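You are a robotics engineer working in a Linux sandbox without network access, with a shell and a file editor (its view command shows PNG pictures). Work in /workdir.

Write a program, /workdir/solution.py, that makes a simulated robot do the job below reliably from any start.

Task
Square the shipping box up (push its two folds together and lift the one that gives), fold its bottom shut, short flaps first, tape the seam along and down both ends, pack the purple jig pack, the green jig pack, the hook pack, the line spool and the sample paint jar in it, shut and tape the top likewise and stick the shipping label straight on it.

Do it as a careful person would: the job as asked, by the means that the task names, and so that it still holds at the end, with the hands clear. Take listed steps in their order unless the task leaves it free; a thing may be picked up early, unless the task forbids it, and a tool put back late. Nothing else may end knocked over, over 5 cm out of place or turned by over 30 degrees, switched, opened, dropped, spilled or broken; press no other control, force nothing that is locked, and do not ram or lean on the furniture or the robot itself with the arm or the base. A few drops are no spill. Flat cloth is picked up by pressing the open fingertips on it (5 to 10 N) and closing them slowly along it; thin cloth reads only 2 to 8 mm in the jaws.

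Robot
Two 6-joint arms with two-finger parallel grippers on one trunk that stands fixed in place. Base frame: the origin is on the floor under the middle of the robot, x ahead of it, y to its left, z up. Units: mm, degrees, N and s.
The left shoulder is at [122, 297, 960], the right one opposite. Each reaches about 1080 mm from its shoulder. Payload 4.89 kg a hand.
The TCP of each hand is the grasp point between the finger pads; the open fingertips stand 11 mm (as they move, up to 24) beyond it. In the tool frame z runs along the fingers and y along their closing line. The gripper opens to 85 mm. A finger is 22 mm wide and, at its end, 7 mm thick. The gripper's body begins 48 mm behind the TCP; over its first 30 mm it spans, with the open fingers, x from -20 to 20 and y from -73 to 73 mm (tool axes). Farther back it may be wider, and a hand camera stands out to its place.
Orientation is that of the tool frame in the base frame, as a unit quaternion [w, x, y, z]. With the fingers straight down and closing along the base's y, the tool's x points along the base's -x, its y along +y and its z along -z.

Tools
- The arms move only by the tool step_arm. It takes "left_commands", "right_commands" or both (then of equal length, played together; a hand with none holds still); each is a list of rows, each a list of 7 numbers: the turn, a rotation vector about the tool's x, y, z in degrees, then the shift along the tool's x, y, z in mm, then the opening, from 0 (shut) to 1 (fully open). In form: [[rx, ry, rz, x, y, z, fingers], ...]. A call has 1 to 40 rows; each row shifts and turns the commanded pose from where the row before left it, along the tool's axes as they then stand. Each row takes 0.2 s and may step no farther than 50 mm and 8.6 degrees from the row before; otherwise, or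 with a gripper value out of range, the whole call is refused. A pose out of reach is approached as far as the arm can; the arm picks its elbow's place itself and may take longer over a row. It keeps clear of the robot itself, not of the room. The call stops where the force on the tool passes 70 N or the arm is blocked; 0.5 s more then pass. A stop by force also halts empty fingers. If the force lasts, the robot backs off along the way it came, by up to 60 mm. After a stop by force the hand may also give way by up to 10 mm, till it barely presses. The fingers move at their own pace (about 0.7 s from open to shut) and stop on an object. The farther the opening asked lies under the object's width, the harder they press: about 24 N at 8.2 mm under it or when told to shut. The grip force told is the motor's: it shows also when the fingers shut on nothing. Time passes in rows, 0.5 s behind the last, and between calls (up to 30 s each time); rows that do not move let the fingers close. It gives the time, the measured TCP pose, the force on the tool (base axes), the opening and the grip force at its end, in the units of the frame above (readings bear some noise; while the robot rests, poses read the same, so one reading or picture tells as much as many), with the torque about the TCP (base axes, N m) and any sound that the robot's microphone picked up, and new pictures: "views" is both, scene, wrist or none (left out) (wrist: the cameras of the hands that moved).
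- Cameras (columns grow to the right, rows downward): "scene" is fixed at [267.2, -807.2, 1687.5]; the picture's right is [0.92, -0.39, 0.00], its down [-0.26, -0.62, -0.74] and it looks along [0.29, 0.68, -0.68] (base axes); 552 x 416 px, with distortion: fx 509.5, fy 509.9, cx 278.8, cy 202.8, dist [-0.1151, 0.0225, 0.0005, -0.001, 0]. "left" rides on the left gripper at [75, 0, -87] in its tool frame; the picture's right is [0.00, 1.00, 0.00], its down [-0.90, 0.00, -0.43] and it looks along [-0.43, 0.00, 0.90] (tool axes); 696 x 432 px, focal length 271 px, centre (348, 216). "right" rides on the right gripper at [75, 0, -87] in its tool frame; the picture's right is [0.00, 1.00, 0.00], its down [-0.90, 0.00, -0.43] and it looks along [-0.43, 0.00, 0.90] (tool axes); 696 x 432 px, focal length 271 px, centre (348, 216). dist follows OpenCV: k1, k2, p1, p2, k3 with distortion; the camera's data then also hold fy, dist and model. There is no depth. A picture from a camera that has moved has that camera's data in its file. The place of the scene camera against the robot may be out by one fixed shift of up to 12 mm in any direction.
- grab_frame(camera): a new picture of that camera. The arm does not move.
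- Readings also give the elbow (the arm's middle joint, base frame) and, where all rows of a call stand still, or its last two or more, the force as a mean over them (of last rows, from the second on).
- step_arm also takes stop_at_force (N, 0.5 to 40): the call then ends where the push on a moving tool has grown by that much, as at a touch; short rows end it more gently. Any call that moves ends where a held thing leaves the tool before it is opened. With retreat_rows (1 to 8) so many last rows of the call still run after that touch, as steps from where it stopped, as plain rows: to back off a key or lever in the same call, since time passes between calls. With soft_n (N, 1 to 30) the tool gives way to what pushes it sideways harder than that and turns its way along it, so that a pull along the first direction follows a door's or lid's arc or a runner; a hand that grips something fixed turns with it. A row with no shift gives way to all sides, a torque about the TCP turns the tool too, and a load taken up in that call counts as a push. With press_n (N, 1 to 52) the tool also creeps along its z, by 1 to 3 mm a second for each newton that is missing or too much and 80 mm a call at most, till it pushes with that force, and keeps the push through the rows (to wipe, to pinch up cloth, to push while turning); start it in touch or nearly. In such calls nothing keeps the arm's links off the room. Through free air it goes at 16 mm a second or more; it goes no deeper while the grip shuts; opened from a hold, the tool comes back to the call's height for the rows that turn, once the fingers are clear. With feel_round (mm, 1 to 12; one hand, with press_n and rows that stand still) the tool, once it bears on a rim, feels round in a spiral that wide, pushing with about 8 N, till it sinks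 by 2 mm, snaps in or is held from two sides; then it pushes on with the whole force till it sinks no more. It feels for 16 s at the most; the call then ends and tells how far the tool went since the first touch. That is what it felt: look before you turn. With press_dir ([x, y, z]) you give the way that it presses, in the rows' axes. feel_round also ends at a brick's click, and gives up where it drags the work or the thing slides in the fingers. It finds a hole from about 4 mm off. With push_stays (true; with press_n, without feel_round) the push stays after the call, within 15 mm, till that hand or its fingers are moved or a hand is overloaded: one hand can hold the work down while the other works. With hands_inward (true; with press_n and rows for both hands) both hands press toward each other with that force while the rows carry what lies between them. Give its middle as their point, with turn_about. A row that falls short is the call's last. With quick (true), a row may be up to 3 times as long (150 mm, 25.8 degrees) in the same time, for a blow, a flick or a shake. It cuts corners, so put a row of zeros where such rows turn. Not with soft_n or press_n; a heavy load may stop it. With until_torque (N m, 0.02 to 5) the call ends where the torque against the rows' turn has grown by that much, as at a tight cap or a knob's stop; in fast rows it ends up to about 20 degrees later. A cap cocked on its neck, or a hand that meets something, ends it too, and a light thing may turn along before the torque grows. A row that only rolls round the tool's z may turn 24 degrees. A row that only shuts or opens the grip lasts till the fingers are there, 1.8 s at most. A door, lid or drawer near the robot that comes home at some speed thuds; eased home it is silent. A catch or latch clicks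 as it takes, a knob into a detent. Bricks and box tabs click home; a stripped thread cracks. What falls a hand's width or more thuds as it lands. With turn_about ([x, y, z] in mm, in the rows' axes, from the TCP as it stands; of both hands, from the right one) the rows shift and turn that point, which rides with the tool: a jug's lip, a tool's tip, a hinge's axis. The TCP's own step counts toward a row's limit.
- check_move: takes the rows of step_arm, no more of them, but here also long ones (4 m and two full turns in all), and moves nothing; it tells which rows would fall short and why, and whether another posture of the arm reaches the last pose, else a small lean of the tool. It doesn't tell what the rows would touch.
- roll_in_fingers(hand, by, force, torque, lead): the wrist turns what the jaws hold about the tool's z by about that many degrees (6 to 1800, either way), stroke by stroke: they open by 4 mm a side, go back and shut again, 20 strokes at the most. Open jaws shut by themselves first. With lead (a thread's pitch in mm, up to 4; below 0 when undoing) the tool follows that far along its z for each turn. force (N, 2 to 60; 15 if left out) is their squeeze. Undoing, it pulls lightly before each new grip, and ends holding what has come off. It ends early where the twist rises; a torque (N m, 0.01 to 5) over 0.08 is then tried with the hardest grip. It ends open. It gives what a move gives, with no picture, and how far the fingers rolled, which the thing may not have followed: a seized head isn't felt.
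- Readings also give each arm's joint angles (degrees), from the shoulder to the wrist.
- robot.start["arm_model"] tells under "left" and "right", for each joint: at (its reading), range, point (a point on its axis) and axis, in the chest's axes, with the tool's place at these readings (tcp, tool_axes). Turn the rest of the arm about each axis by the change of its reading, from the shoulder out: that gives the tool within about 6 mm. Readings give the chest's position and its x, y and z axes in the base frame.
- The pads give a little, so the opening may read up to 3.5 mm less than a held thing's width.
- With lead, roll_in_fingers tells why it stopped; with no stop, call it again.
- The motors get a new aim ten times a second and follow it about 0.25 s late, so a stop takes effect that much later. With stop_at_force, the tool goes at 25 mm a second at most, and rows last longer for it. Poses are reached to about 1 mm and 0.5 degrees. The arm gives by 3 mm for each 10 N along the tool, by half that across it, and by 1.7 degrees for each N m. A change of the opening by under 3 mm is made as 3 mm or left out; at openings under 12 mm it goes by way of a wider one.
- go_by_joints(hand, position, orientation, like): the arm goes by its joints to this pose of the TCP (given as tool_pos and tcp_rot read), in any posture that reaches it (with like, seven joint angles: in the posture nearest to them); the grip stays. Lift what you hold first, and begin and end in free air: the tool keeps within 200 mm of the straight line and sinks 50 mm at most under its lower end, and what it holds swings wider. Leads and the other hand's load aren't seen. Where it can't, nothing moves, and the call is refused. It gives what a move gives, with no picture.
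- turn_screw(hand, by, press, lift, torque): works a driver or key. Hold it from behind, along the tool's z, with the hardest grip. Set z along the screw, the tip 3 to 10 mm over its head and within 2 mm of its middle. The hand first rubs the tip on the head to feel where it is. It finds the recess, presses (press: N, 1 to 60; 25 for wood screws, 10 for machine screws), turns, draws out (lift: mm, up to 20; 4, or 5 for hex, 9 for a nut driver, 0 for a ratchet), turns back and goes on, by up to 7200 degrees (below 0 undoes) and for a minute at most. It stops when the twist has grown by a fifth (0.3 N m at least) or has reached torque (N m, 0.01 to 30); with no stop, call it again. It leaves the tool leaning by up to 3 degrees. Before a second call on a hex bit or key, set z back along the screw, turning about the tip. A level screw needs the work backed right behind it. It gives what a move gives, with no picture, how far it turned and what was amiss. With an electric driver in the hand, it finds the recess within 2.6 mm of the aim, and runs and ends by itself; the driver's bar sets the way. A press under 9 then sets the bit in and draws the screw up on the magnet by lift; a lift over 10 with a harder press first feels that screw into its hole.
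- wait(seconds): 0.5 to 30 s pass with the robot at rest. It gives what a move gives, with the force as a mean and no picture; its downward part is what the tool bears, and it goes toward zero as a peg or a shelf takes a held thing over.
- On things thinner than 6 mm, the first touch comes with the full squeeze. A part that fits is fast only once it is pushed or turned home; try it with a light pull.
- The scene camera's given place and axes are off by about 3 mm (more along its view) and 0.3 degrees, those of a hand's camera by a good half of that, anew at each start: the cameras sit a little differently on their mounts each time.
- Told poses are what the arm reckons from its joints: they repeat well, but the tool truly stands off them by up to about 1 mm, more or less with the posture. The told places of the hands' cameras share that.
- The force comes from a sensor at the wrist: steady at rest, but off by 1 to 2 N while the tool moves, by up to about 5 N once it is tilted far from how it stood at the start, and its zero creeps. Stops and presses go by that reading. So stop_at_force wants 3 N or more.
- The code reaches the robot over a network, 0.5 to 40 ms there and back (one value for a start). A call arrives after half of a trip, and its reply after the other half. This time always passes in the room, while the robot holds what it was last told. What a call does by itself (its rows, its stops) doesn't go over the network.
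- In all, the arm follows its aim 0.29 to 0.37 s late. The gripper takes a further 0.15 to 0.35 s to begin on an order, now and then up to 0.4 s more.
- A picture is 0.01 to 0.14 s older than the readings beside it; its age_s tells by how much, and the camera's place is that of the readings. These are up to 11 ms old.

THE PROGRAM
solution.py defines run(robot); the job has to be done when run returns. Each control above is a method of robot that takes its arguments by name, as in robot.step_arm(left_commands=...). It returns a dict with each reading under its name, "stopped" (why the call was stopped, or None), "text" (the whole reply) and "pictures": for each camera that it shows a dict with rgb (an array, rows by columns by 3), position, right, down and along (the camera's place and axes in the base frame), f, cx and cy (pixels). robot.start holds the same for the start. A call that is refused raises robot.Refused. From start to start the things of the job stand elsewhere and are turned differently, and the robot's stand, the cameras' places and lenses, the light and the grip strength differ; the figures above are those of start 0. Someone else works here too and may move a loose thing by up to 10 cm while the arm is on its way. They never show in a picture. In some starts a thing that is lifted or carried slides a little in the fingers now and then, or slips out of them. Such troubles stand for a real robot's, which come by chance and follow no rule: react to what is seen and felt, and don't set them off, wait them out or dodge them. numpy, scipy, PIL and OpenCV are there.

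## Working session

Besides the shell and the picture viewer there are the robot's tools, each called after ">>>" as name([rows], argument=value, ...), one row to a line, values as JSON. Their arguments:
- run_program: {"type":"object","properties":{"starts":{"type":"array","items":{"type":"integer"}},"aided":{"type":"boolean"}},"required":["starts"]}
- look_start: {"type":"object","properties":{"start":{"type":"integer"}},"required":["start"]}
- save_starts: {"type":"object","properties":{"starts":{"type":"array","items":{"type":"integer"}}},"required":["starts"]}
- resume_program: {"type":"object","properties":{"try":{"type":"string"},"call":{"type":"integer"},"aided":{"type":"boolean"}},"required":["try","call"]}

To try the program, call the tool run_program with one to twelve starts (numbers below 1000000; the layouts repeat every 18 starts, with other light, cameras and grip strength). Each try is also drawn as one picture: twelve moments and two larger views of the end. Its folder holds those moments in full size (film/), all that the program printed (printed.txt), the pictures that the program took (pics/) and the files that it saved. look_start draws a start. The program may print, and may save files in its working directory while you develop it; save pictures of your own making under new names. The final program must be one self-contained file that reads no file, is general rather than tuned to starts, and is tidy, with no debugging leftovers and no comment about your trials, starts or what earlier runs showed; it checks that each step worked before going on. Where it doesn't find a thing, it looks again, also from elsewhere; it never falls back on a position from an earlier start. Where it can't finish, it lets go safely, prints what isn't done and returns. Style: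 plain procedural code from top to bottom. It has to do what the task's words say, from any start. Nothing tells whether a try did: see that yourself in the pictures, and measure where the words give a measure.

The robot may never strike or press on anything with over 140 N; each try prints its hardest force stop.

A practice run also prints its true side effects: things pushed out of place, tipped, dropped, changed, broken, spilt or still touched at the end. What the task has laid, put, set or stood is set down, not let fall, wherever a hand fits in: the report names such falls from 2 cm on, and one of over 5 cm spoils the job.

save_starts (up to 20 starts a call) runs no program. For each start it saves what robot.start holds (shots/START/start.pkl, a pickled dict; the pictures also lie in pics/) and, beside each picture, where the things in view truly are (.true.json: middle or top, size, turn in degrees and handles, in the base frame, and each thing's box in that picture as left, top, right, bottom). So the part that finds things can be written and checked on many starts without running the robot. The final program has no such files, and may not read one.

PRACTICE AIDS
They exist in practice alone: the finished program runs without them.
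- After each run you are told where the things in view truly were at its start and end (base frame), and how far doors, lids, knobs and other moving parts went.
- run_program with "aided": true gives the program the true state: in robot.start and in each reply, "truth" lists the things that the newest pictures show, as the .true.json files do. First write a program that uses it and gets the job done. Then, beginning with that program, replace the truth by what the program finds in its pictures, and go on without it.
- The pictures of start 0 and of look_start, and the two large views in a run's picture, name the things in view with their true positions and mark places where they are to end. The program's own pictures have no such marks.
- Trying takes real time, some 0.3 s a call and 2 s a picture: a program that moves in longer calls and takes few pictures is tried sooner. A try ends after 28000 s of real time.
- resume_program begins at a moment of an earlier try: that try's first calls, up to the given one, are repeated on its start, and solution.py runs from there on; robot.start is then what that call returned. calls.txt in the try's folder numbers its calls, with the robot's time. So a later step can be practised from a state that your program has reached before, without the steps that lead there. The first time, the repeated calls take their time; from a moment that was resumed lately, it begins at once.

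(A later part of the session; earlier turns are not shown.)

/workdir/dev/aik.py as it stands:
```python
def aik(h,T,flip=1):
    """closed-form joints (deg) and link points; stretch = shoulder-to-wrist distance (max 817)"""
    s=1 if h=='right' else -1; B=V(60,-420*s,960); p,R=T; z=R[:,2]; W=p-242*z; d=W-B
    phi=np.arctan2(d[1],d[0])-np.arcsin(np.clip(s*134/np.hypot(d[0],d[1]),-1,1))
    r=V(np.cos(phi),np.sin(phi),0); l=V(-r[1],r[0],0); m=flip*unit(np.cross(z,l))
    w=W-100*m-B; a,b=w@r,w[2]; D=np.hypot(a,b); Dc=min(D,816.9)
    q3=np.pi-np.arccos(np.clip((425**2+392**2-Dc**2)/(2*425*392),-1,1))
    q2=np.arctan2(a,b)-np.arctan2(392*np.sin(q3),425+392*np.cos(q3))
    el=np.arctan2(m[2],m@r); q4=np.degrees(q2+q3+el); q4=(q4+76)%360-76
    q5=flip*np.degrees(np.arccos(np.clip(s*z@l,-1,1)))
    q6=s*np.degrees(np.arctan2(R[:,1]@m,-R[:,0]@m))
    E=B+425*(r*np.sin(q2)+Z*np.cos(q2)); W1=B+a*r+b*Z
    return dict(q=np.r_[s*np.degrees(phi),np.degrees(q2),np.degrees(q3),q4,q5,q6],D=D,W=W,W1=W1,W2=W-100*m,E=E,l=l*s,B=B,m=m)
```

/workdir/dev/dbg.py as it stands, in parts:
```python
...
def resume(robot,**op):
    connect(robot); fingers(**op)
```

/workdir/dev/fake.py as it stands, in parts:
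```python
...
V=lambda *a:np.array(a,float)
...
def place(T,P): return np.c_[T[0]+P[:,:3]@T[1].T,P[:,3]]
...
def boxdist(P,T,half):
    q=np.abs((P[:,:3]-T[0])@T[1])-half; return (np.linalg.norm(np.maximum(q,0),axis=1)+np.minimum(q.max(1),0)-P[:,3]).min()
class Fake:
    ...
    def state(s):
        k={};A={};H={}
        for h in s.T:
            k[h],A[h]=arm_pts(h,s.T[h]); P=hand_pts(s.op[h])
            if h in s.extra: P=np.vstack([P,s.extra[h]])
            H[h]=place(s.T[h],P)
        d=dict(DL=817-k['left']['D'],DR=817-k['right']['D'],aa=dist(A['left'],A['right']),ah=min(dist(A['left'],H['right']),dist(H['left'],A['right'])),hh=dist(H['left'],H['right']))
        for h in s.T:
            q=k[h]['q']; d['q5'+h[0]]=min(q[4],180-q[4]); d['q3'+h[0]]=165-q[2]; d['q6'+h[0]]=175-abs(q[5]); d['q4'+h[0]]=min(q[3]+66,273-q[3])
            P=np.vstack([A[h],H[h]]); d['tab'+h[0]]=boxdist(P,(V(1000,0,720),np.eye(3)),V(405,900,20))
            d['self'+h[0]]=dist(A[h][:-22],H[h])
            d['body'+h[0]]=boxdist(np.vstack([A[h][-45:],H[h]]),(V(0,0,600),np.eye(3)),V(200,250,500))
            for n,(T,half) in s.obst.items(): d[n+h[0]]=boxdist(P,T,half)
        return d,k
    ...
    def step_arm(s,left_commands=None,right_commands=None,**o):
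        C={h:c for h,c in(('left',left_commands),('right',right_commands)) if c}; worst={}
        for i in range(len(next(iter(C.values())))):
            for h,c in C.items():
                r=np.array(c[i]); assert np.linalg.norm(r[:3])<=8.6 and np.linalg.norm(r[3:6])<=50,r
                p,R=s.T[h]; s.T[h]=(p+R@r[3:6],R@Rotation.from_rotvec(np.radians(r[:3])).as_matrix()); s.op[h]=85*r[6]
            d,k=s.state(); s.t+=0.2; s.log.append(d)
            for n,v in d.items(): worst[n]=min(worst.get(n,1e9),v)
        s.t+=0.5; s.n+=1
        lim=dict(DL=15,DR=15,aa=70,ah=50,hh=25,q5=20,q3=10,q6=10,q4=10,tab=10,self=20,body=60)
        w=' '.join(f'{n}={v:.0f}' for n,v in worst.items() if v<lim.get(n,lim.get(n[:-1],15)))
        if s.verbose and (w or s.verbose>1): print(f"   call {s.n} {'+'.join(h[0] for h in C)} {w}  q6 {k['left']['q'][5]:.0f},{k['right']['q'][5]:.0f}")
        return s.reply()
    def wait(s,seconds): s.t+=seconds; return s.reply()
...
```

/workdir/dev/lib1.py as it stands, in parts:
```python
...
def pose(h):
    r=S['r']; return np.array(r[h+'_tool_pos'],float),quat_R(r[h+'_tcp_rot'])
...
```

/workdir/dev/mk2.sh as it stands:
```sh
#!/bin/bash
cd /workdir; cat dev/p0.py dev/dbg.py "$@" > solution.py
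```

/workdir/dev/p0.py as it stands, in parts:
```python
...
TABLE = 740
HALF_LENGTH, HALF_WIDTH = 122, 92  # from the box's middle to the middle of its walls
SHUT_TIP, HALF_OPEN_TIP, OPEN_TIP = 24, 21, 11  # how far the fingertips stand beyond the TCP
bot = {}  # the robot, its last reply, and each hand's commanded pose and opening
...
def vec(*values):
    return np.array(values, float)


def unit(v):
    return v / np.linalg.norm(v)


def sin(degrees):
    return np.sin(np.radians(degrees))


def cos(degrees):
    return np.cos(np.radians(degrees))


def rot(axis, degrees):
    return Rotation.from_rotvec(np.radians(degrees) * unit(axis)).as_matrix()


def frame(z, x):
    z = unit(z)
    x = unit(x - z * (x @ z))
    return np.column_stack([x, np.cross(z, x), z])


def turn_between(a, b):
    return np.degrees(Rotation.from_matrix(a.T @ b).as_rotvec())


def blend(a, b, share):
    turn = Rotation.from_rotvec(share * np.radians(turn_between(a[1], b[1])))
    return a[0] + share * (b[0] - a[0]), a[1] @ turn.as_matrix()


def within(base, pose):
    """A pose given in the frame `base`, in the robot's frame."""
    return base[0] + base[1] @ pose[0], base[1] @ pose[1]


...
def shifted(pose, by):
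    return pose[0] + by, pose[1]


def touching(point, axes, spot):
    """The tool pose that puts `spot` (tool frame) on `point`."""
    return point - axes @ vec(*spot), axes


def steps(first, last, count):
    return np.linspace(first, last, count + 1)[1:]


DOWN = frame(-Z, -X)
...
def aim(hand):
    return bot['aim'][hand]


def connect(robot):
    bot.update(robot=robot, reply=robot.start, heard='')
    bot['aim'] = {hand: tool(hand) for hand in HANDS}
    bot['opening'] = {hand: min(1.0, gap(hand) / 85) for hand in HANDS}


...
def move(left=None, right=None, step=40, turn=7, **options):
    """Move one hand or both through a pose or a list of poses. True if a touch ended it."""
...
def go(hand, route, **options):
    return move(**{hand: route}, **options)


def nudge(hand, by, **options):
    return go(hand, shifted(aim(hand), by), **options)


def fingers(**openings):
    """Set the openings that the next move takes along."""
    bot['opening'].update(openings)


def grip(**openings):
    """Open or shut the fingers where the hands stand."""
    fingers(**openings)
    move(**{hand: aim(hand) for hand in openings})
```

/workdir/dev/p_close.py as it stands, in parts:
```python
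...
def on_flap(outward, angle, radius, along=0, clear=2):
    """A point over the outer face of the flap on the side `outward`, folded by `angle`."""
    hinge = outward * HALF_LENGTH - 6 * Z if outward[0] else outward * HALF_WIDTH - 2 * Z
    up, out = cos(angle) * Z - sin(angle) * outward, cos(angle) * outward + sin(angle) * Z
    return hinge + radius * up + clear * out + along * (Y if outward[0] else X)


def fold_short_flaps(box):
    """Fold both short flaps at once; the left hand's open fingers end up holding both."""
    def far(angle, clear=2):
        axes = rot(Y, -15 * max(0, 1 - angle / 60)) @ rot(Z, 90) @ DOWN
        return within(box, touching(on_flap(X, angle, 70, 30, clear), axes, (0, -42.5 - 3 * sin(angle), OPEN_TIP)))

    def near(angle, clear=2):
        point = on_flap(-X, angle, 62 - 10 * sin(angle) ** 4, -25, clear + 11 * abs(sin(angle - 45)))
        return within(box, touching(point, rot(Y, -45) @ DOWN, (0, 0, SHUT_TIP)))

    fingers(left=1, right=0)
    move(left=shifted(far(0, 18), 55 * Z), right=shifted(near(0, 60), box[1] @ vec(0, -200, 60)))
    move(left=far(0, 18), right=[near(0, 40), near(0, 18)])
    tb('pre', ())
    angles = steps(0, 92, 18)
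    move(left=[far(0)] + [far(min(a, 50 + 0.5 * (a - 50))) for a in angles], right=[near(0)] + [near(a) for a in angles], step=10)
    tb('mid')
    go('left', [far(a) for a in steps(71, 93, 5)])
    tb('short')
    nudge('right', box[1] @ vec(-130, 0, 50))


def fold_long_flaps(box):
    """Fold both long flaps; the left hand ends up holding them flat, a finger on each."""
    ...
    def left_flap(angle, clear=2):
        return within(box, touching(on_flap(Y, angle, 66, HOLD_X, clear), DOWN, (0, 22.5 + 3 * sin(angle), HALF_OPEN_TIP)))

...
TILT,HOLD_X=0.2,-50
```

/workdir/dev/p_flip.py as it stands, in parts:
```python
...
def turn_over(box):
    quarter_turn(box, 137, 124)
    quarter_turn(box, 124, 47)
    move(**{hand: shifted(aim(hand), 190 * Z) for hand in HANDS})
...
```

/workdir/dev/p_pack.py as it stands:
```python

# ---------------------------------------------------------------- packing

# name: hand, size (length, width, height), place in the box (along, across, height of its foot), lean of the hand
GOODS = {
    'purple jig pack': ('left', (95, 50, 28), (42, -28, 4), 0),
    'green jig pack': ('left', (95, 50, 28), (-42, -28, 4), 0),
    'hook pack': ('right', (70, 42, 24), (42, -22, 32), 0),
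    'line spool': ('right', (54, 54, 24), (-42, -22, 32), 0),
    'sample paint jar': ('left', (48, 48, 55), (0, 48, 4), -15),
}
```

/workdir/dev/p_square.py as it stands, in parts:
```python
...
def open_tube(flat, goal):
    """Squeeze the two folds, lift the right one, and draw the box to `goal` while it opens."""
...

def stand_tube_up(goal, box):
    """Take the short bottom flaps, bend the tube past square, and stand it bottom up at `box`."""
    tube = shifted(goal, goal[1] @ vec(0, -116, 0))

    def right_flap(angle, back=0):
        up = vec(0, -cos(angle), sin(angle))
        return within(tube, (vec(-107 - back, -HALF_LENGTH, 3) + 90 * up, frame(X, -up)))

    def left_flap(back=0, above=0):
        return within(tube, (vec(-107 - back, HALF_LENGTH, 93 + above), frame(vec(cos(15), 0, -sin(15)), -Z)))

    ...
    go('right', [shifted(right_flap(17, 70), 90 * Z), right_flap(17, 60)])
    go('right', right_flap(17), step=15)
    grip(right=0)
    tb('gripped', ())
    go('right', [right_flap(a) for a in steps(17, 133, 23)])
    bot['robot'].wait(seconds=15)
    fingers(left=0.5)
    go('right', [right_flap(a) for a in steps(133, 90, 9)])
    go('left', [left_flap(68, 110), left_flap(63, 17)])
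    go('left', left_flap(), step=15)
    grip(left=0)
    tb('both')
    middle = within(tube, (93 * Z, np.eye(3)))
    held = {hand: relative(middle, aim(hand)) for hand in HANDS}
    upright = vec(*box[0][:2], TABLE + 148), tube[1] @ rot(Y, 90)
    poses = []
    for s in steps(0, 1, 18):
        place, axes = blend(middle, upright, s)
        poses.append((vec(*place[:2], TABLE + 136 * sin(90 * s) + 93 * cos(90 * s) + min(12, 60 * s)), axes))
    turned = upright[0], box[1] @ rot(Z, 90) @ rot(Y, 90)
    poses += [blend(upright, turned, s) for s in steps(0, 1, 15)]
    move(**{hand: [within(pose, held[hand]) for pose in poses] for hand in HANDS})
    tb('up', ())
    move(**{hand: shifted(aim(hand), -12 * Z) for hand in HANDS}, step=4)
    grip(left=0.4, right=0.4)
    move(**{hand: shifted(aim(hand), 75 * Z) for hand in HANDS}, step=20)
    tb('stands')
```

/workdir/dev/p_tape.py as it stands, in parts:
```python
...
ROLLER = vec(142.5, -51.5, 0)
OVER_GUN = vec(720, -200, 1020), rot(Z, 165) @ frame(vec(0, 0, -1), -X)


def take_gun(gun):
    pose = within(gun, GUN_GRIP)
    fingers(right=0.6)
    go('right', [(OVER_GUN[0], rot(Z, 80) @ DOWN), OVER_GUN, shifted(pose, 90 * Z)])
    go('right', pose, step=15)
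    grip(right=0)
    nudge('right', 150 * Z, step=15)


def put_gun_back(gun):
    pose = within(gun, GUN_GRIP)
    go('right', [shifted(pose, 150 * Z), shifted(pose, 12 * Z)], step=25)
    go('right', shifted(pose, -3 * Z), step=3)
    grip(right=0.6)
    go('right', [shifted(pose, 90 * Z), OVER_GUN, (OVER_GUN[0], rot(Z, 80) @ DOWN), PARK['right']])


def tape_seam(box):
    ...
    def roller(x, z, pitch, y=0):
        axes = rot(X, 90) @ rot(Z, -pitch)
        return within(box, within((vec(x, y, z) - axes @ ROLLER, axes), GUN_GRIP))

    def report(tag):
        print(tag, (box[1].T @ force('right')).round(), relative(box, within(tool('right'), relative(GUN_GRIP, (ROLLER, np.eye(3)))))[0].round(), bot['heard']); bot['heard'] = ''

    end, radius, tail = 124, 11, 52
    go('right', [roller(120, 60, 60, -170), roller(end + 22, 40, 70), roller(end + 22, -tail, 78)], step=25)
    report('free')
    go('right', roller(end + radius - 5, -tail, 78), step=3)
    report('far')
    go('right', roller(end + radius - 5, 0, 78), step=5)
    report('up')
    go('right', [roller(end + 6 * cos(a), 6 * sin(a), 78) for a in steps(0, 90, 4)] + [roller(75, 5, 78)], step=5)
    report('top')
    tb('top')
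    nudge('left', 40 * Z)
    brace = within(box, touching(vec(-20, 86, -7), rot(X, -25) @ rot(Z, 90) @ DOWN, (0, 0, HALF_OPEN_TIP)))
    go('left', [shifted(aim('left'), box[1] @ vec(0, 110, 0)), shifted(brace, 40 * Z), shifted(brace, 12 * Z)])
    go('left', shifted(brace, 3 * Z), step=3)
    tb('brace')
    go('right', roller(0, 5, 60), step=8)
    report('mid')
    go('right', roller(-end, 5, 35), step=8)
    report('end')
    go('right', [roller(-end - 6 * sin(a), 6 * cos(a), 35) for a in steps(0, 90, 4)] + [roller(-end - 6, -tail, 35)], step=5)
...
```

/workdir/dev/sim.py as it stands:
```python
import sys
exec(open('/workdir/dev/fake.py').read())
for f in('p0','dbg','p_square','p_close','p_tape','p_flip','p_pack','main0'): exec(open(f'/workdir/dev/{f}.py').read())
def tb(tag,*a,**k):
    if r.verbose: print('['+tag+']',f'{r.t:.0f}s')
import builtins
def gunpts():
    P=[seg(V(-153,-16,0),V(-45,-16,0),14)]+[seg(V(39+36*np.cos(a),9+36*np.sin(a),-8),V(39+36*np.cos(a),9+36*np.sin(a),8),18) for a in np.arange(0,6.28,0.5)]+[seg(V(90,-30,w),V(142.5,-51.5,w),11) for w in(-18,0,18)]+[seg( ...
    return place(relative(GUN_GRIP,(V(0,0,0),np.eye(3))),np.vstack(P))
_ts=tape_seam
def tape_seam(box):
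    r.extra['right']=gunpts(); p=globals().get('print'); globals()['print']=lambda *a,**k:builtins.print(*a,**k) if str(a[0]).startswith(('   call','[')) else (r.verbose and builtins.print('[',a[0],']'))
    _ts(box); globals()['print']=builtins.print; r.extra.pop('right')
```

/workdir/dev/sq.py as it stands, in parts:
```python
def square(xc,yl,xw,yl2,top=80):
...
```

```bash
cd /workdir; python - <<'E'
s=open('dev/fake.py').read()
s=s.replace("d['body'+h[0]]=boxdist(np.vstack([A[h][-45:],H[h]]),(V(0,0,600),np.eye(3)),V(200,250,500))","P2=np.vstack([A[h][-28:],H[h]]); d['body'+h[0]]=min(boxdist(P2,(V(0,0,380),np.eye(3)),V(200,250,380)),boxdist(P2,(V(0,0,600),np.eye(3)),V(150,250,500)))")
s=s.replace("d['q3'+h[0]]=165-q[2]","d['q3'+h[0]]=158-q[2]").replace("self=20,body=60","self=-15,body=30")
open('dev/fake.py','w').write(s)
s=open('dev/p_square.py').read()
i=s.index("    turned = upright"); j=s.index("    move(**{hand: [within(pose, held")
s=s[:i]+s[j:]
s=s.replace("frame(vec(cos(15), 0, -sin(15)), -Z)","frame(vec(cos(30), 0, -sin(30)), -Z)").replace("[left_flap(68, 110), left_flap(63, 17)]","[left_flap(60, 130), left_flap(55, 32)]")
s=s.replace("def stand_tube_up(goal, box):","def stand_tube_up(goal, place):").replace("vec(*box[0][:2], TABLE + 148)","vec(*place, TABLE + 148)").replace("        place, axes = blend(middle, upright, s)\n        poses.append((vec(*place[:2],","        point, axes = blend(middle, upright, s)\n        poses.append((vec(*point[:2],")
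s+='''

def crease_short_flaps(box):
    """Fold the short flaps well past flat. They stay nearly shut, and keep the tube square."""
    def fingertip(outward, angle, radius=62, clear=2):
        axes = rot(np.cross(Z, outward), 20 * max(0, 1 - angle / 130)) @ rot(Z, 90) @ DOWN
        return within(box, touching(on_flap(outward, angle, radius, 0, clear), axes, (0, -7 * outward[0], SHUT_TIP)))

    def both(angles, **where):
        move(left=[fingertip(-X, a, **where) for a in angles], right=[fingertip(X, a, **where) for a in angles], step=25)

    fingers(left=0, right=0)
    both([0], radius=125, clear=22)
    both([0], clear=17)
    both([0, *steps(0, 130, 18)])
    bot['robot'].wait(seconds=8)
    both(steps(130, 60, 8))
    move(left=shifted(aim('left'), vec(0, 60, 100)), right=shifted(aim('right'), vec(0, -130, 100)))
    tb('creased')


def swing_round(box, goal):
    """Take the box by a long flap and turn it on the table."""
    flap = vec(0, HALF_WIDTH, 72), DOWN
    fingers(left=0.5)
    go('left', within(box, shifted(flap, 65 * Z)))
    go('left', within(box, flap), step=20)
    grip(left=0)
    go('left', [within(blend(box, goal, s), shifted(flap, Z)) for s in steps(0, 1, 15)])
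    grip(left=0.3)
    nudge('left', 70 * Z)
    tb('swung')
'''
open('dev/p_square.py','w').write(s)
s=open('dev/p_close.py').read()
s=s.replace('''def fold_short_flaps(box):
    """Fold both short flaps at once; the left hand's open fingers end up holding both."""
    def far(angle, clear=2):
        axes = rot(Y, -15 * max(0, 1 - angle / 60)) @ rot(Z, 90) @ DOWN
        return within(box, touching(on_flap(X, angle, 70, 30, clear), axes, (0, -42.5 - 3 * sin(angle), OPEN_TIP)))

''','''def on_far_flap(box, angle, clear=2):
    axes = rot(Y, -15 * max(0, 1 - angle / 60)) @ rot(Z, 90) @ DOWN
    return within(box, touching(on_flap(X, angle, 74, 30, clear), axes, (0, -42.5 - 3 * sin(angle), OPEN_TIP)))


def hold_short_flaps(box):
    fingers(left=1)
    go('left', [shifted(on_far_flap(box, 93), 130 * Z), shifted(on_far_flap(box, 93), 35 * Z)])
    go('left', on_far_flap(box, 93), step=10)
    tb('held')


def fold_short_flaps(box):
    """Fold both short flaps at once; the left hand's open fingers end up holding both."""
    def far(angle, clear=2):
        return on_far_flap(box, angle, clear)

''')
s=s.replace("    nudge('right', box[1] @ vec(-130, 0, 50))","    go('right', [shifted(aim('right'), box[1] @ vec(-90, -20, 30)), shifted(aim('right'), box[1] @ vec(-130, -90, 50))])")
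open('dev/p_close.py','w').write(s)
E
cat > dev/main0.py <<'E'
PARK = {'left': (vec(600, 500, 1080), DOWN), 'right': (vec(600, -220, 1080), DOWN)}
CX,CY,PSI,YL=750,130,-15,295
def part1(flat,edge):
    goal=(vec(edge+90,YL,TABLE),np.eye(3)); box=(vec(CX,CY,924),rot(Z,PSI)); tube=(vec(745,YL-116,924),rot(Z,-90))
    open_tube(flat,goal); stand_tube_up(goal,tube[0][:2]); crease_short_flaps(tube); swing_round(tube,box)
def part2(z=924):
    box=(vec(CX,CY,z),rot(Z,PSI))
    if z>900: hold_short_flaps(box)
    else:
        move(left=(vec(700,330,1110),rot(Z,45)@DOWN),right=(vec(600,-150,1050),rot(Y,-30)@DOWN))
        fold_short_flaps(box)
    fold_long_flaps(box)
def part3(gun,z=924):
    box=(vec(CX,CY,z),rot(Z,PSI))
    take_gun(gun); tb('gun',()); tape_seam(box); go('left',PARK['left']); put_gun_back(gun)
def part4():
    turn_over((vec(CX,CY,924),rot(Z,PSI)))
E
cat > /tmp/t6.py <<'E'
exec(open('/workdir/dev/sim.py').read())
gun=(vec(933,-153,769),rot(Z,-5))
def summ(tag):
    w={n:min(d[n] for d in r.log) for n in r.log[0]}; r.log=[]
    print('  ',tag,' '.join(f'{n}={v:.0f}' for n,v in w.items() if v<dict(aa=90,ah=60,hh=40,DL=60,DR=60).get(n,20)))
for edge in(595,650):
    r=Fake(0,0); connect(r); part1((vec(edge+176,410,740),np.eye(3)),edge); summ(edge)
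for CY,PSI,TILT in((130,-15,0.2),(125,-10,0.2),(120,-5,0.2),(115,0,0.2),(125,-10,0.35)):
    print(CY,PSI,TILT); r=Fake(0,0); connect(r); move(**PARK); r.log=[]
    part2(); summ('close'); take_gun(gun); r.log=[]; tape_seam((vec(CX,CY,924),rot(Z,PSI))); summ('tape'); go('left',PARK['left']); put_gun_back(gun); r.log=[]; part4(); summ('flip'); move(**PARK); r.log=[];  part2(835); summ('close2')
E
time python /tmp/t6.py
```

```text
   595 DL=16 DR=17 aa=48 ah=51 hh=-2 q3l=5 tabl=1 q4r=5 tabr=-1 selfr=-0
   650 DL=16 DR=17 aa=48 ah=51 hh=-2 q3l=13 tabl=1 q4r=9 tabr=-15 selfr=9
130 -15 0.2
   close hh=31 q4r=19 selfr=-35
   tape DR=41 aa=56 ah=19 hh=23 q6r=14
   flip DL=51
   close2 aa=64 hh=31 q4r=14 selfr=-38
125 -10 0.2
   close hh=31 q4r=18 selfr=-16
   tape DR=29 aa=56 ah=19 hh=23 q6r=13
   flip 
   close2 aa=70 hh=31 q4r=13 selfr=-18
120 -5 0.2
   close hh=31 q4r=17 selfr=4
   tape DR=17 aa=56 ah=19 hh=23 q6r=13
   flip 
   close2 aa=75 hh=31 q4r=11 selfr=3
115 0 0.2
   close hh=31 q4r=14
   tape DR=4 aa=56 ah=19 hh=23 q6r=13
   flip 
   close2 aa=81 hh=31 q4r=8
125 -10 0.35
   close hh=31 q4r=7 selfr=-20
   tape DR=29 aa=56 ah=19 hh=23 q6r=13
   flip 
   close2 aa=70 hh=31 q4r=2 selfr=-23
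real	0m7.760s
user	0m7.897s
sys	0m0.044s
```

```bash
cd /workdir; sed -i 's/^CX,CY,PSI,YL=.*/CX,CY,PSI,YL=750,125,-10,295/' dev/main0.py; sed -i 's/^TILT,HOLD_X=.*/TILT,HOLD_X=0.15,-50/' dev/p_close.py
python - <<'E'
s=open('/workdir/dev/p_close.py').read()
s=s.replace("HOLD_X, clear), DOWN, (0, 22.5 + 3 * sin(angle), HALF_OPEN_TIP)))","HOLD_X, clear), rot(Y, -10) @ DOWN, (11 * sin(angle), 22.5 + 3 * sin(angle), HALF_OPEN_TIP)))")
open('/workdir/dev/p_close.py','w').write(s)
s=open('/workdir/dev/p_tape.py').read()
s=s.replace("vec(-20, 86, -7), rot(X, -25) @ rot(Z, 90) @ DOWN, (0, 0, HALF_OPEN_TIP)","vec(-20, 84, -7), rot(X, -30) @ rot(Z, -90) @ DOWN, (11, 0, HALF_OPEN_TIP)")
open('/workdir/dev/p_tape.py','w').write(s)
E
cat > /tmp/t3.py <<'E'
exec(open('/workdir/dev/sim.py').read())
r=Fake(0,1); connect(r)
gun=(vec(933,-153,769),rot(Z,-5))
part1((vec(774,410,740),np.eye(3)),605); part2(); part3(gun); part4()
E
python /tmp/t3.py | tr '\n' '|' | sed 's/  */ /g'
```

```text
 call 2 l+r tabl=1 tabr=1 q6 -12,19| call 3 l+r tabl=1 tabr=1 q6 -11,20| call 4 l+r tabl=1 tabr=1 q6 -9,21|[squeezed] 7s| call 5 r tabl=1 tabr=4 q6 -9,21| call 6 l+r tabl=1 q6 -11,20|[lifted] 10s| call 7 l+r tabl=1 q6 -19,6| call 8 r tabl=1 q6 -19,16|[open] 17s| call 9 r tabl=1 q6 -19,-5| call 10 l+r tabl=6 q6 -9,-4| call 11 r q4r=6 q6 -9,73| call 12 r q4r=7 tabr=-1 q6 -9,73|[gripped] 28s| call 16 l q3l=6 q6 -2,0|[both] 56s|[up] 60s|[stands] 63s| call 25 l+r aa=48 hh=-2 q6 3,29| call 26 l+r aa=50 hh=-2 q6 -0,27|[creased] 82s|[swung] 92s|[held] 97s|[A] 106s|[B] 115s|[flat] 119s| call 46 r q6r=7 q6 3,-168| call 47 r q6r=7 tabr=6 q6 3,-168| call 48 r q6r=7 tabr=2 q6 3,-168| call 49 r q6r=7 q6 3,-168|[gun] 131s|[ free ]|[ far ]|[ up ]| call 53 r ah=49 q6 3,-56|[ top ]|[top] 144s| call 54 l ah=42 q6 3,-56|[brace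] 150s|[ mid ]|[ end ]|[ down ]|[down] 164s|[ 45 ]|[ 55 ]|[ 65 ]|[ off ]|[ away ]|[taped] 173s| call 67 r q6r=7 q6 -23,-168| call 68 r q6r=7 tabr=-1 q6 -23,-168| call 69 r q6r=7 tabr=3 q6 -23,-168| call 70 r q6r=7 q6 -23,7|[squeeze] 199s|[turned] 203s|[let go] 206s|[squeeze] 211s|[turned] 215s|[let go] 219s|
```

```bash
cd /workdir; python - <<'E'
s=open('dev/p0.py').read()
s=s.replace("def nudge(",'''def wrist_axis(hand, point, z):
    """The axis of the arm's last joint but one, for a tool at `point` that points along `z`."""
    side = 1 if hand == 'right' else -1
    dx, dy, _ = point - 242 * z - vec(60, -420 * side, 0)
    heading = np.degrees(np.arctan2(dy, dx) - np.arcsin(side * 134 / np.hypot(dx, dy)))
    return unit(np.cross(z, vec(-sin(heading), cos(heading), 0)))


def wrist_roll(hand, pose):
    """The angle of the arm's last joint at a pose; the joint ends at 175 degrees either way."""
    x, y, z = pose[1].T
    axis = wrist_axis(hand, pose[0], z)
    return np.degrees(np.arctan2(y @ axis, -x @ axis))


def travel(step=40, **routes):
    """Move through free air, rolling each wrist the way round that its joint allows."""
    dense = {}
    for hand, route in routes.items():
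        route = [aim(hand)] + (route if isinstance(route, list) else [route])
        dense[hand] = []
        for a, b in zip(route, route[1:]):
            rolls = wrist_roll(hand, a), wrist_roll(hand, b)
            count = max(np.linalg.norm(b[0] - a[0]) / step, abs(rolls[1] - rolls[0]) / 6,
                        np.linalg.norm(turn_between(a[1], b[1])) / 6)
            for share in steps(0, 1, max(1, int(np.ceil(count)))):
                point, z = a[0] + share * (b[0] - a[0]), unit((1 - share) * a[1][:, 2] + share * b[1][:, 2])
                axis, roll = wrist_axis(hand, point, z), rolls[0] + share * (rolls[1] - rolls[0])
                dense[hand].append((point, frame(z, -cos(roll) * axis - sin(roll) * np.cross(z, axis))))
    move(**dense, step=45, turn=8.5)


def nudge(''')
open('dev/p0.py','w').write(s)
s=open('dev/p_square.py').read()
s=s.replace("(0, -7 * outward[0], SHUT_TIP)","(0, 7 * outward[0], SHUT_TIP)")
open('dev/p_square.py','w').write(s)
s=open('dev/p_tape.py').read()
s=s.replace("OVER_GUN = vec(720, -200, 1020), rot(Z, 165) @ frame(vec(0, 0, -1), -X)\n","")
s=s.replace("go('right', [(OVER_GUN[0], rot(Z, 80) @ DOWN), OVER_GUN, shifted(pose, 90 * Z)])","travel(right=[shifted(pose, vec(-120, 0, 230)), shifted(pose, 90 * Z)])")
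s=s.replace("nudge('right', 150 * Z, step=15)","nudge('right', 60 * Z, step=15)\n    nudge('right', vec(-80, 0, 170))")
s=s.replace("    go('right', [shifted(pose, 150 * Z), shifted(pose, 12 * Z)], step=25)","    travel(right=[shifted(pose, vec(-80, 0, 230)), shifted(pose, 60 * Z), shifted(pose, 12 * Z)], step=25)")
s=s.replace("    go('right', [shifted(pose, 90 * Z), OVER_GUN, (OVER_GUN[0], rot(Z, 80) @ DOWN), PARK['right']])","    travel(right=[shifted(pose, 90 * Z), shifted(pose, vec(-120, 0, 230)), PARK['right']])")
s=s.replace("    go('right', [roller(120, 60, 60, -170), roller(end + 22, 40, 70), roller(end + 22, -tail, 78)], step=25)","    travel(right=[roller(120, 60, 60, -200), roller(end + 22, 40, 70), roller(end + 22, -tail, 78)], step=25)")
open('dev/p_tape.py','w').write(s)
E
python /tmp/t3.py | tr '\n' '|' | sed 's/  */ /g'
cat > dev/e26.py <<'E'
def run(robot):
    connect(robot); gun=(vec(933,-153,769),rot(Z,-5))
    part1((vec(774,410,740),np.eye(3)),605); part2(); part3(gun)
E
cat > dev/mk3.sh <<'E'
#!/bin/bash
cd /workdir; dev/mk2.sh dev/p_square.py dev/p_close.py dev/p_tape.py dev/p_flip.py dev/p_pack.py dev/main0.py "$@"
E
chmod +x dev/mk3.sh; dev/mk3.sh dev/e26.py
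```

```text
 call 2 l+r tabl=1 tabr=1 q6 -12,19| call 3 l+r tabl=1 tabr=1 q6 -11,20| call 4 l+r tabl=1 tabr=1 q6 -9,21|[squeezed] 7s| call 5 r tabl=1 tabr=4 q6 -9,21| call 6 l+r tabl=1 q6 -11,20|[lifted] 10s| call 7 l+r tabl=1 q6 -19,6| call 8 r tabl=1 q6 -19,16|[open] 17s| call 9 r tabl=1 q6 -19,-5| call 10 l+r tabl=6 q6 -9,-4| call 11 r q4r=6 q6 -9,73| call 12 r q4r=7 tabr=-1 q6 -9,73|[gripped] 28s| call 16 l q3l=6 q6 -2,0|[both] 56s|[up] 60s|[stands] 63s|[creased] 82s|[swung] 92s|[held] 97s|[A] 106s|[B] 115s|[flat] 119s| call 46 r q6r=7 q6 3,-168| call 47 r q6r=7 tabr=6 q6 3,-168| call 48 r q6r=7 tabr=2 q6 3,-168| call 49 r q6r=7 q6 3,-168| call 50 r q6r=7 q6 3,-167|[gun] 129s|[ free ]|[ far ]|[ up ]| call 54 r ah=49 q6 3,-56|[ top ]|[top] 143s| call 55 l ah=42 q6 3,-56|[brace] 149s|[ mid ]|[ end ]|[ down ]|[down] 163s|[ 45 ]|[ 55 ]|[ 65 ]|[ off ]|[ away ]|[taped] 172s| call 68 r q6r=7 q6 -23,-168| call 69 r q6r=7 tabr=-1 q6 -23,-168| call 70 r q6r=7 tabr=3 q6 -23,-168| call 71 r q6r=7 q6 -23,7|[squeeze] 199s|[turned] 203s|[let go] 206s|[squeeze] 211s|[turned] 216s|[let go] 219s|
```

>>> run_program(starts=[0], aided=true)

```text
start 0: the program ran to its end; ended at 214 s after 85 calls; force stops 0; side effects: none; picture: runs/034_start0/film.png
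truly, at the start (base frame, mm): shipping box middle [774.0, 290.0, 742.0], turned -90.0 degrees; jig pack middle [697.0, 589.0, 754.0], turned 168.0 degrees; shipping box inside top [734.0, 290.0, 833.0], turned -90.0 degrees; jig pack middle [698.0, 499.0, 754.0], turned -4.0 degrees; hook pack middle [681.0, -78.0, 752.0], turned -58.0 degrees; line spool middle [656.0, -291.0, 752.0], turned 163.0 degrees; sample paint jar middle [837.0, 708.0, 767.0], turned 7.0 degrees; shipping label middle [909.0, 542.0, 815.0], turned -121.0 degrees; shipping box left bottom flap middle [687.0, 320.0, 749.0], turned to 0.0 degrees (shut 90.0, open 0.0); shipping box front bottom flap middle [683.0, 290.0, 742.0], turned to 0.0 degrees (shut 90.0, open 0.0); shipping box back bottom flap middle [683.0, 110.0, 752.0], turned to 0.0 degrees (shut 90.0, open 0.0); shipping box right bottom flap middle [687.0, 80.0, 745.0], turned to -0.0 degrees (shut 90.0, open 0.0); shipping box left wall middle [774.0, 320.0, 749.0], turned to 2.0 degrees (shut 90.0, open 0.0); label feeder middle [924.0, 533.0, 777.0], turned -121.0 degrees; shipping box right wall middle [774.0, 80.0, 745.0], turned to 2.0 degrees (shut 90.0, open 0.0); shipping box back wall middle [774.0, 110.0, 752.0], turned to 178.0 degrees (shut 90.0, open 0.0)
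truly, at the end (base frame, mm): jig pack middle [697.0, 589.0, 754.0], turned 168.0 degrees; shipping box inside top [681.0, 186.0, 833.0], turned -81.0 degrees; jig pack middle [698.0, 499.0, 754.0], turned -4.0 degrees; hook pack middle [682.0, -78.0, 752.0], turned -60.0 degrees; line spool middle [656.0, -291.0, 752.0], turned 163.0 degrees; shipping box back bottom flap middle [656.0, 5.0, 787.0], turned to 0.5 degrees (shut 90.0, open 0.0); shipping box right bottom flap middle [665.0, -27.0, 763.0], turned to -0.2 degrees (shut 90.0, open 0.0); shipping box back wall middle [747.0, 19.0, 787.0], turned to 166.6 degrees (shut 90.0, open 0.0); shipping box right wall middle [752.0, -14.0, 763.0], turned to 13.4 degrees (shut 90.0, open 0.0); shipping box left bottom flap middle [629.0, 211.0, 767.0], turned to 0.0 degrees (shut 90.0, open 0.0); shipping box left wall middle [715.0, 224.0, 767.0], turned to 13.4 degrees (shut 90.0, open 0.0); label feeder middle [924.0, 533.0, 777.0], turned -121.0 degrees
truly, parts that move: shipping box left bottom flap turns from 90 (shut) to 0 (open) degrees: 0 at the start, 0 to 0 on the way, 0 at the end; shipping box front bottom flap turns from 90 (shut) to 0 (open) degrees: 0 at the start, 0 to 0 on the way, 0 at the end; shipping box back bottom flap turns from 90 (shut) to 0 (open) degrees: 0 at the start, 0 to 0.7 on the way, 0.5 at the end; shipping box right bottom flap turns from 90 (shut) to 0 (open) degrees: -0 at the start, -0.2 to -0 on the way, -0.2 at the end; shipping box left wall turns from 90 (shut) to 0 (open) degrees: 2 at the start, 2 to 82.8 on the way, 13.4 at the end; shipping box right wall turns from 90 (shut) to 0 (open) degrees: 2 at the start, 2 to 82.8 on the way, 13.4 at the end; shipping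 box back wall turns from 90 (shut) to 0 (open) degrees: 178 at the start, 97.2 to 178 on the way, 166.6 at the end; shipping box left top flap turns from 90 (shut) to 0 (open) degrees: 0 at the start, 0 to 0 on the way, 0 at the end
squeezed t=7.5 lF[-2, 32, 1]o0 rF[0, -33, 2]o0  
lifted t=11.3 lF[0, 3, 2]o0 rF[-1, -4, -1]o0  
open t=18.1 lF[0, 4, -2]o0 rF[-2, -4, 7]o0  
gripped t=31.2 lF[0, -1, -1]o0 rF[2, 1, -1]o0  
both t=60.7 lF[3, 0, -4]o0 rF[1, 2, 0]o0 fw[720, 192, 742]t0 th:13 in[681, 186, 833]y-81 
up t=65.3 lF[-1, 0, 3]o0 rF[-1, 0, 0]o0  
stands t=69.5 lF[-1, 1, 2]o34 rF[0, 0, 0]o34 th:13 in[681, 186, 833]y-81 
creased t=89.6 lF[0, 0, -1]o0 rF[-1, 0, -1]o0 th:13 in[681, 186, 833]y-81 
swung t=102.6 lF[-1, 0, -1]o26 rF[0, 0, 0]o0 th:13 in[681, 186, 833]y-81 
held t=107.9 lF[0, 0, 0]o85 rF[0, 0, 0]o0 th:13 in[681, 186, 833]y-81 
A t=119.1 lF[-1, 0, 0]o85 rF[2, 1, 0]o0 th:13 in[681, 186, 833]y-81 
B t=128.2 lF[-1, -1, 0]o45 rF[1, 1, 0]o0 fw[720, 192, 742]t0 th:13 in[681, 186, 833]y-81 
flat t=132.8 lF[0, 0, 0]o45 rF[2, 1, -1]o8 fw[720, 192, 742]t0 th:13 in[681, 186, 833]y-81 
gun t=145.5 lF[0, 0, -2]o45 rF[0, 1, -5]o24  
free [-0. -1. -4.] [148.  -0. -51.] 
far [-0. -1. -5.] [132.  -1. -51.] 
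up [-0. -2. -5.] [132.  -1.   2.] 
top [-0. -2. -5.] [77. -1.  8.] 
top t=160.6 lF[0, -1, -1]o45 rF[0, -2, -5]o24 fw[720, 192, 742]t0 th:13 in[681, 186, 833]y-81 
brace t=167.2 lF[-1, 0, 0]o45 rF[-1, -1, -5]o24 th:13 in[681, 186, 833]y-81 
mid [ 1. -1. -5.] [ 1. -2.  8.] 
end [ 1. -0. -5.] [-123.   -3.    8.] 
down [-0. -1. -5.] [-130.   -2.  -49.] 
down t=181.0 lF[-1, 0, 0]o45 rF[0, 0, -5]o24 th:13 in[681, 186, 833]y-81 
45 [ 0. -1. -5.] [-129.   -2.  -49.] 
55 [ 0. -1. -5.] [-133.   -2.  -49.] 
65 [ 0. -1. -5.] [-137.   -1.  -49.] 
off [ 1. -1. -5.] [-169.   -2.  -49.] 
away [ 0. -0. -5.] [ -59. -222.   81.] 
taped t=192.2 lF[-1, -1, 0]o45 rF[0, 0, -5]o24 th:13 in[681, 186, 833]y-81
```

View /workdir/runs/034_start0/film.png

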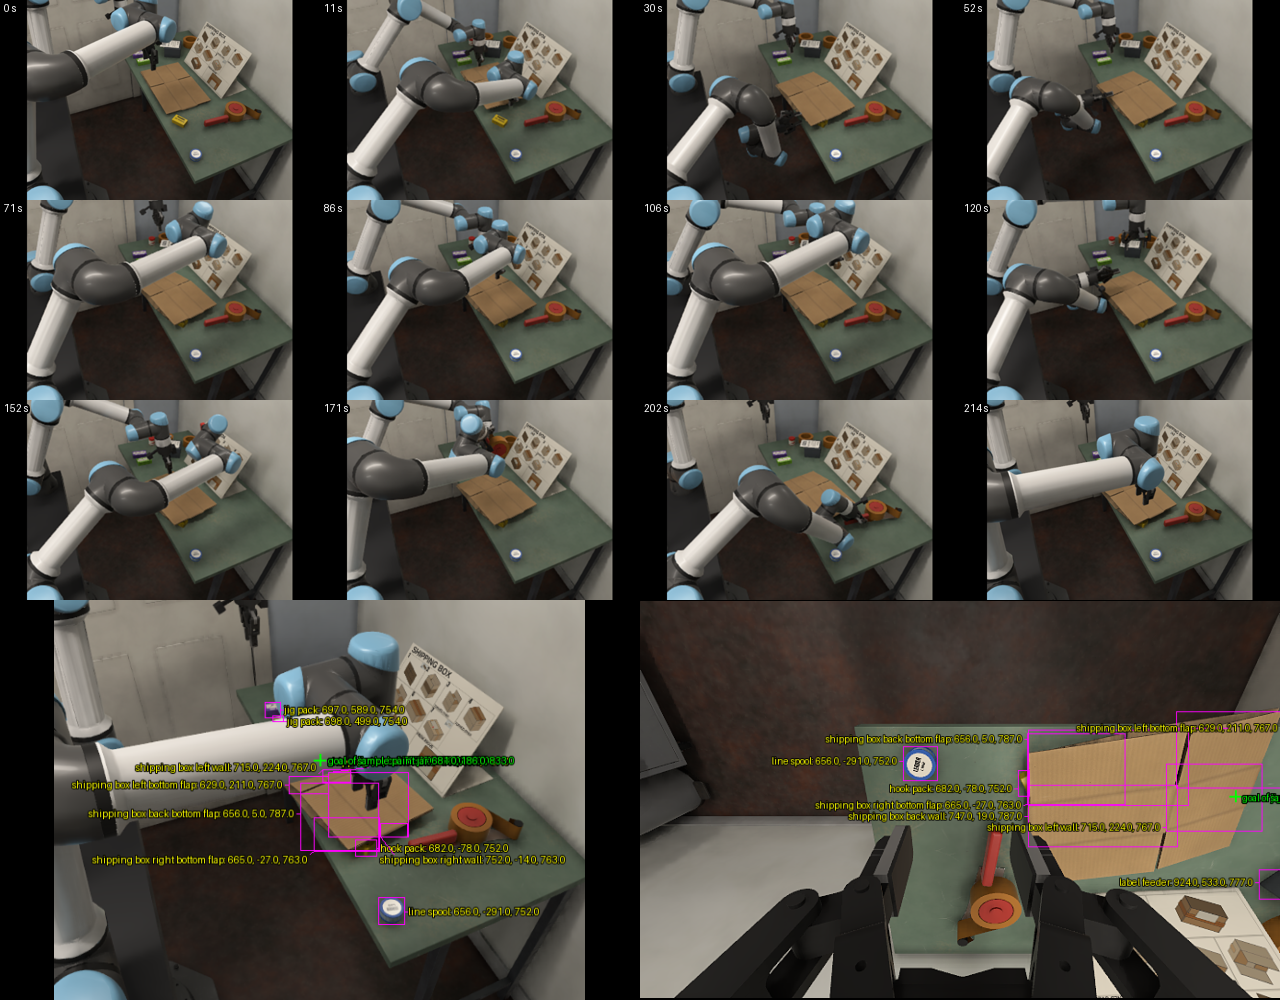

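```bash
cd /workdir; head -22 runs/034_start0/calls.txt | tr '\n' ';'; cat dev/e12.py
```

```text
1 2.3 s step_arm;2 4.2 s step_arm;3 5.1 s step_arm;4 7.5 s step_arm;5 9.4 s step_arm;6 11.3 s step_arm;7 15.2 s step_arm;8 18.1 s step_arm;9 21.9 s step_arm;10 24.2 s step_arm;11 28.3 s step_arm;12 29.8 s step_arm;13 31.2 s step_arm;14 36.5 s step_arm;15 52.0 s wait;16 54.5 s step_arm;17 57.6 s step_arm;18 59.3 s step_arm;19 60.7 s step_arm;20 60.7 s grab_frame;21 65.3 s step_arm;22 66.5 s step_arm;def run(robot):
    init(robot); square(774,410,735,280,86)
    xw=735;yb=42
    def arc(t,r,tilt): 
        t=np.radians(t); return tipat([xw,yb-r*np.cos(t),745+r*np.sin(t)],rot(X,tilt)@DOWN,(0,7,24))
    go(right=arc(86,159,40),step=3); tb(tag='a')
    RP=frame([1,-0.2,-0.8],x=[-1,0,-1])
    play({'left':via('left',(S['cmd']['left'][0]+V(0,60,100),S['cmd']['left'][1]),(V(480,330,880),RP),tipat([560,200,800],RP,(0,0,24)),tipat([622,190,760],RP,(0,0,24)))}); tb(tag='b')
    shift('left',[0,0,-18],step=3); tb(tag='pin')
    for top in (106,126,146):
        play({'right':[arc(t,169,40*max(0,140-t)/54) for t in np.arange(top-17.5,top+1,2.5)]}); tb(tag=top)
    play({'right':[arc(t,169,40*max(0,140-t)/54) for t in np.arange(141,85,-5)]}); tb(tag='back')
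    shift('right',[0,-30,20],step=5); tb(tag='up')
    shift('right',[0,-120,0],step=10); tb(tag='up')
    robot.wait(seconds=20); tb()
```

```bash
cd /workdir; cat > dev/e27.py <<'E'
def run(robot):
    resume(robot,left=0,right=0); goal=(vec(695,295,740),np.eye(3))
    def left_tip(at, y, z=1.5, lean=0):
        return within(at, touching(vec(0, y, z), rot(X, -lean) @ DOWN, (0, -7, SHUT_TIP)))
    def right_tip(at, y, z=1.5, lean=0):
        return within(at, touching(vec(0, y, z), rot(X, lean) @ DOWN, (0, 7, SHUT_TIP)))
    def under_wall(at, angle, radius=170, lower=0, lean=40):
        return right_tip(at, -240 - radius * cos(angle) - 2 * sin(angle), 3 + radius * sin(angle) - lower, lean)
    tb('83',('left','scene'))
    go('right', [under_wall(goal, a) for a in steps(83, 45, 8)]); tb('45')
    go('right', [under_wall(goal, a) for a in steps(45, 12, 7)]); tb('12')
    go('right',under_wall(goal, 12, 215)); tb('out')
    move(left=[left_tip(goal, 15, 30, 36), left_tip(goal, 40, 170, 10)], right=under_wall(goal, 40, 260)); tb('away',('left','right'))
E
dev/mk3.sh dev/e27.py
```

```text
(no output)
```

>>> resume_program(try="034_start0", call=8, aided=true)

```text
start 0: the program ran to its end; ended at 26 s after 11 calls; force stops 0; side effects: none; picture: runs/035_start0/film.png
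truly, at the start (base frame, mm): shipping box middle [774.0, 290.0, 742.0], turned -90.0 degrees; jig pack middle [697.0, 589.0, 754.0], turned 168.0 degrees; shipping box inside top [734.0, 290.0, 833.0], turned -90.0 degrees; jig pack middle [698.0, 499.0, 754.0], turned -4.0 degrees; hook pack middle [681.0, -78.0, 752.0], turned -58.0 degrees; line spool middle [656.0, -291.0, 752.0], turned 163.0 degrees; sample paint jar middle [837.0, 708.0, 767.0], turned 7.0 degrees; shipping label middle [909.0, 542.0, 815.0], turned -121.0 degrees; shipping box left bottom flap middle [687.0, 320.0, 749.0], turned to 0.0 degrees (shut 90.0, open 0.0); shipping box front bottom flap middle [683.0, 290.0, 742.0], turned to 0.0 degrees (shut 90.0, open 0.0); shipping box back bottom flap middle [683.0, 110.0, 752.0], turned to 0.0 degrees (shut 90.0, open 0.0); shipping box right bottom flap middle [687.0, 80.0, 745.0], turned to -0.0 degrees (shut 90.0, open 0.0); shipping box left wall middle [774.0, 320.0, 749.0], turned to 2.0 degrees (shut 90.0, open 0.0); label feeder middle [924.0, 533.0, 777.0], turned -121.0 degrees; shipping box right wall middle [774.0, 80.0, 745.0], turned to 2.0 degrees (shut 90.0, open 0.0); shipping box back wall middle [774.0, 110.0, 752.0], turned to 178.0 degrees (shut 90.0, open 0.0)
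truly, at the end (base frame, mm): shipping box middle [695.0, 177.0, 742.0], turned -90.0 degrees; jig pack middle [697.0, 589.0, 754.0], turned 168.0 degrees; shipping box inside top [655.0, 176.0, 833.0], turned -90.0 degrees; jig pack middle [698.0, 499.0, 754.0], turned -4.0 degrees; hook pack middle [681.0, -78.0, 752.0], turned -58.0 degrees; line spool middle [656.0, -291.0, 752.0], turned 163.0 degrees; sample paint jar middle [837.0, 708.0, 767.0], turned 7.0 degrees; shipping label middle [909.0, 542.0, 815.0], turned -121.0 degrees; shipping box right wall middle [695.0, -31.0, 764.0], turned to 14.4 degrees (shut 90.0, open 0.0); shipping box back wall middle [695.0, 2.0, 790.0], turned to 165.6 degrees (shut 90.0, open 0.0); shipping box left wall middle [695.0, 210.0, 768.0], turned to 14.4 degrees (shut 90.0, open 0.0); shipping box right bottom flap middle [608.0, -31.0, 764.0], turned to -0.0 degrees (shut 90.0, open 0.0); shipping box right top flap middle [783.0, -31.0, 764.0], turned to -0.0 degrees (shut 90.0, open 0.0); shipping box left top flap middle [782.0, 210.0, 768.0], turned to 0.0 degrees (shut 90.0, open 0.0); shipping box left bottom flap middle [607.0, 210.0, 768.0], turned to 0.0 degrees (shut 90.0, open 0.0); shipping box back bottom flap middle [604.0, 2.0, 790.0], turned to 0.0 degrees (shut 90.0, open 0.0)
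truly, parts that move: shipping box left bottom flap turns from 90 (shut) to 0 (open) degrees: 0 at the start, 0 to 0 on the way, 0 at the end; shipping box front bottom flap turns from 90 (shut) to 0 (open) degrees: 0 at the start, 0 to 0 on the way, 0 at the end; shipping box back bottom flap turns from 90 (shut) to 0 (open) degrees: 0 at the start, 0 to 0 on the way, 0 at the end; shipping box right bottom flap turns from 90 (shut) to 0 (open) degrees: -0 at the start, -0 to -0 on the way, -0 at the end; shipping box left wall turns from 90 (shut) to 0 (open) degrees: 2 at the start, 2 to 82.8 on the way, 14.4 at the end; shipping box right wall turns from 90 (shut) to 0 (open) degrees: 2 at the start, 2 to 82.8 on the way, 14.4 at the end; shipping box back wall turns from 90 (shut) to 0 (open) degrees: 178 at the start, 97.2 to 178 on the way, 165.6 at the end; shipping box left top flap turns from 90 (shut) to 0 (open) degrees: 0 at the start, 0 to 0 on the way, 0 at the end
83 t=18.1 lF[0, 4, -2]o0 rF[-2, -4, 7]o0 fw[696, 175, 742]t0 th:83 in[656, 174, 834]y-90 
45 t=20.4 lF[0, 0, -1]o0 rF[-1, -1, -1]o0 fw[695, 176, 742]t0 th:47 in[655, 176, 833]y-90 
12 t=22.5 lF[0, 0, -1]o0 rF[-1, -1, 0]o0 fw[695, 177, 742]t0 th:16 in[655, 176, 833]y-90 
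out t=23.6 lF[0, -1, -1]o0 rF[0, -1, -1]o0 fw[695, 177, 742]t0 th:15 in[655, 176, 833]y-90 
away t=25.8 lF[0, -1, 0]o0 rF[-1, -2, -1]o0 fw[695, 177, 742]t0 th:14 in[655, 176, 833]y-90
```

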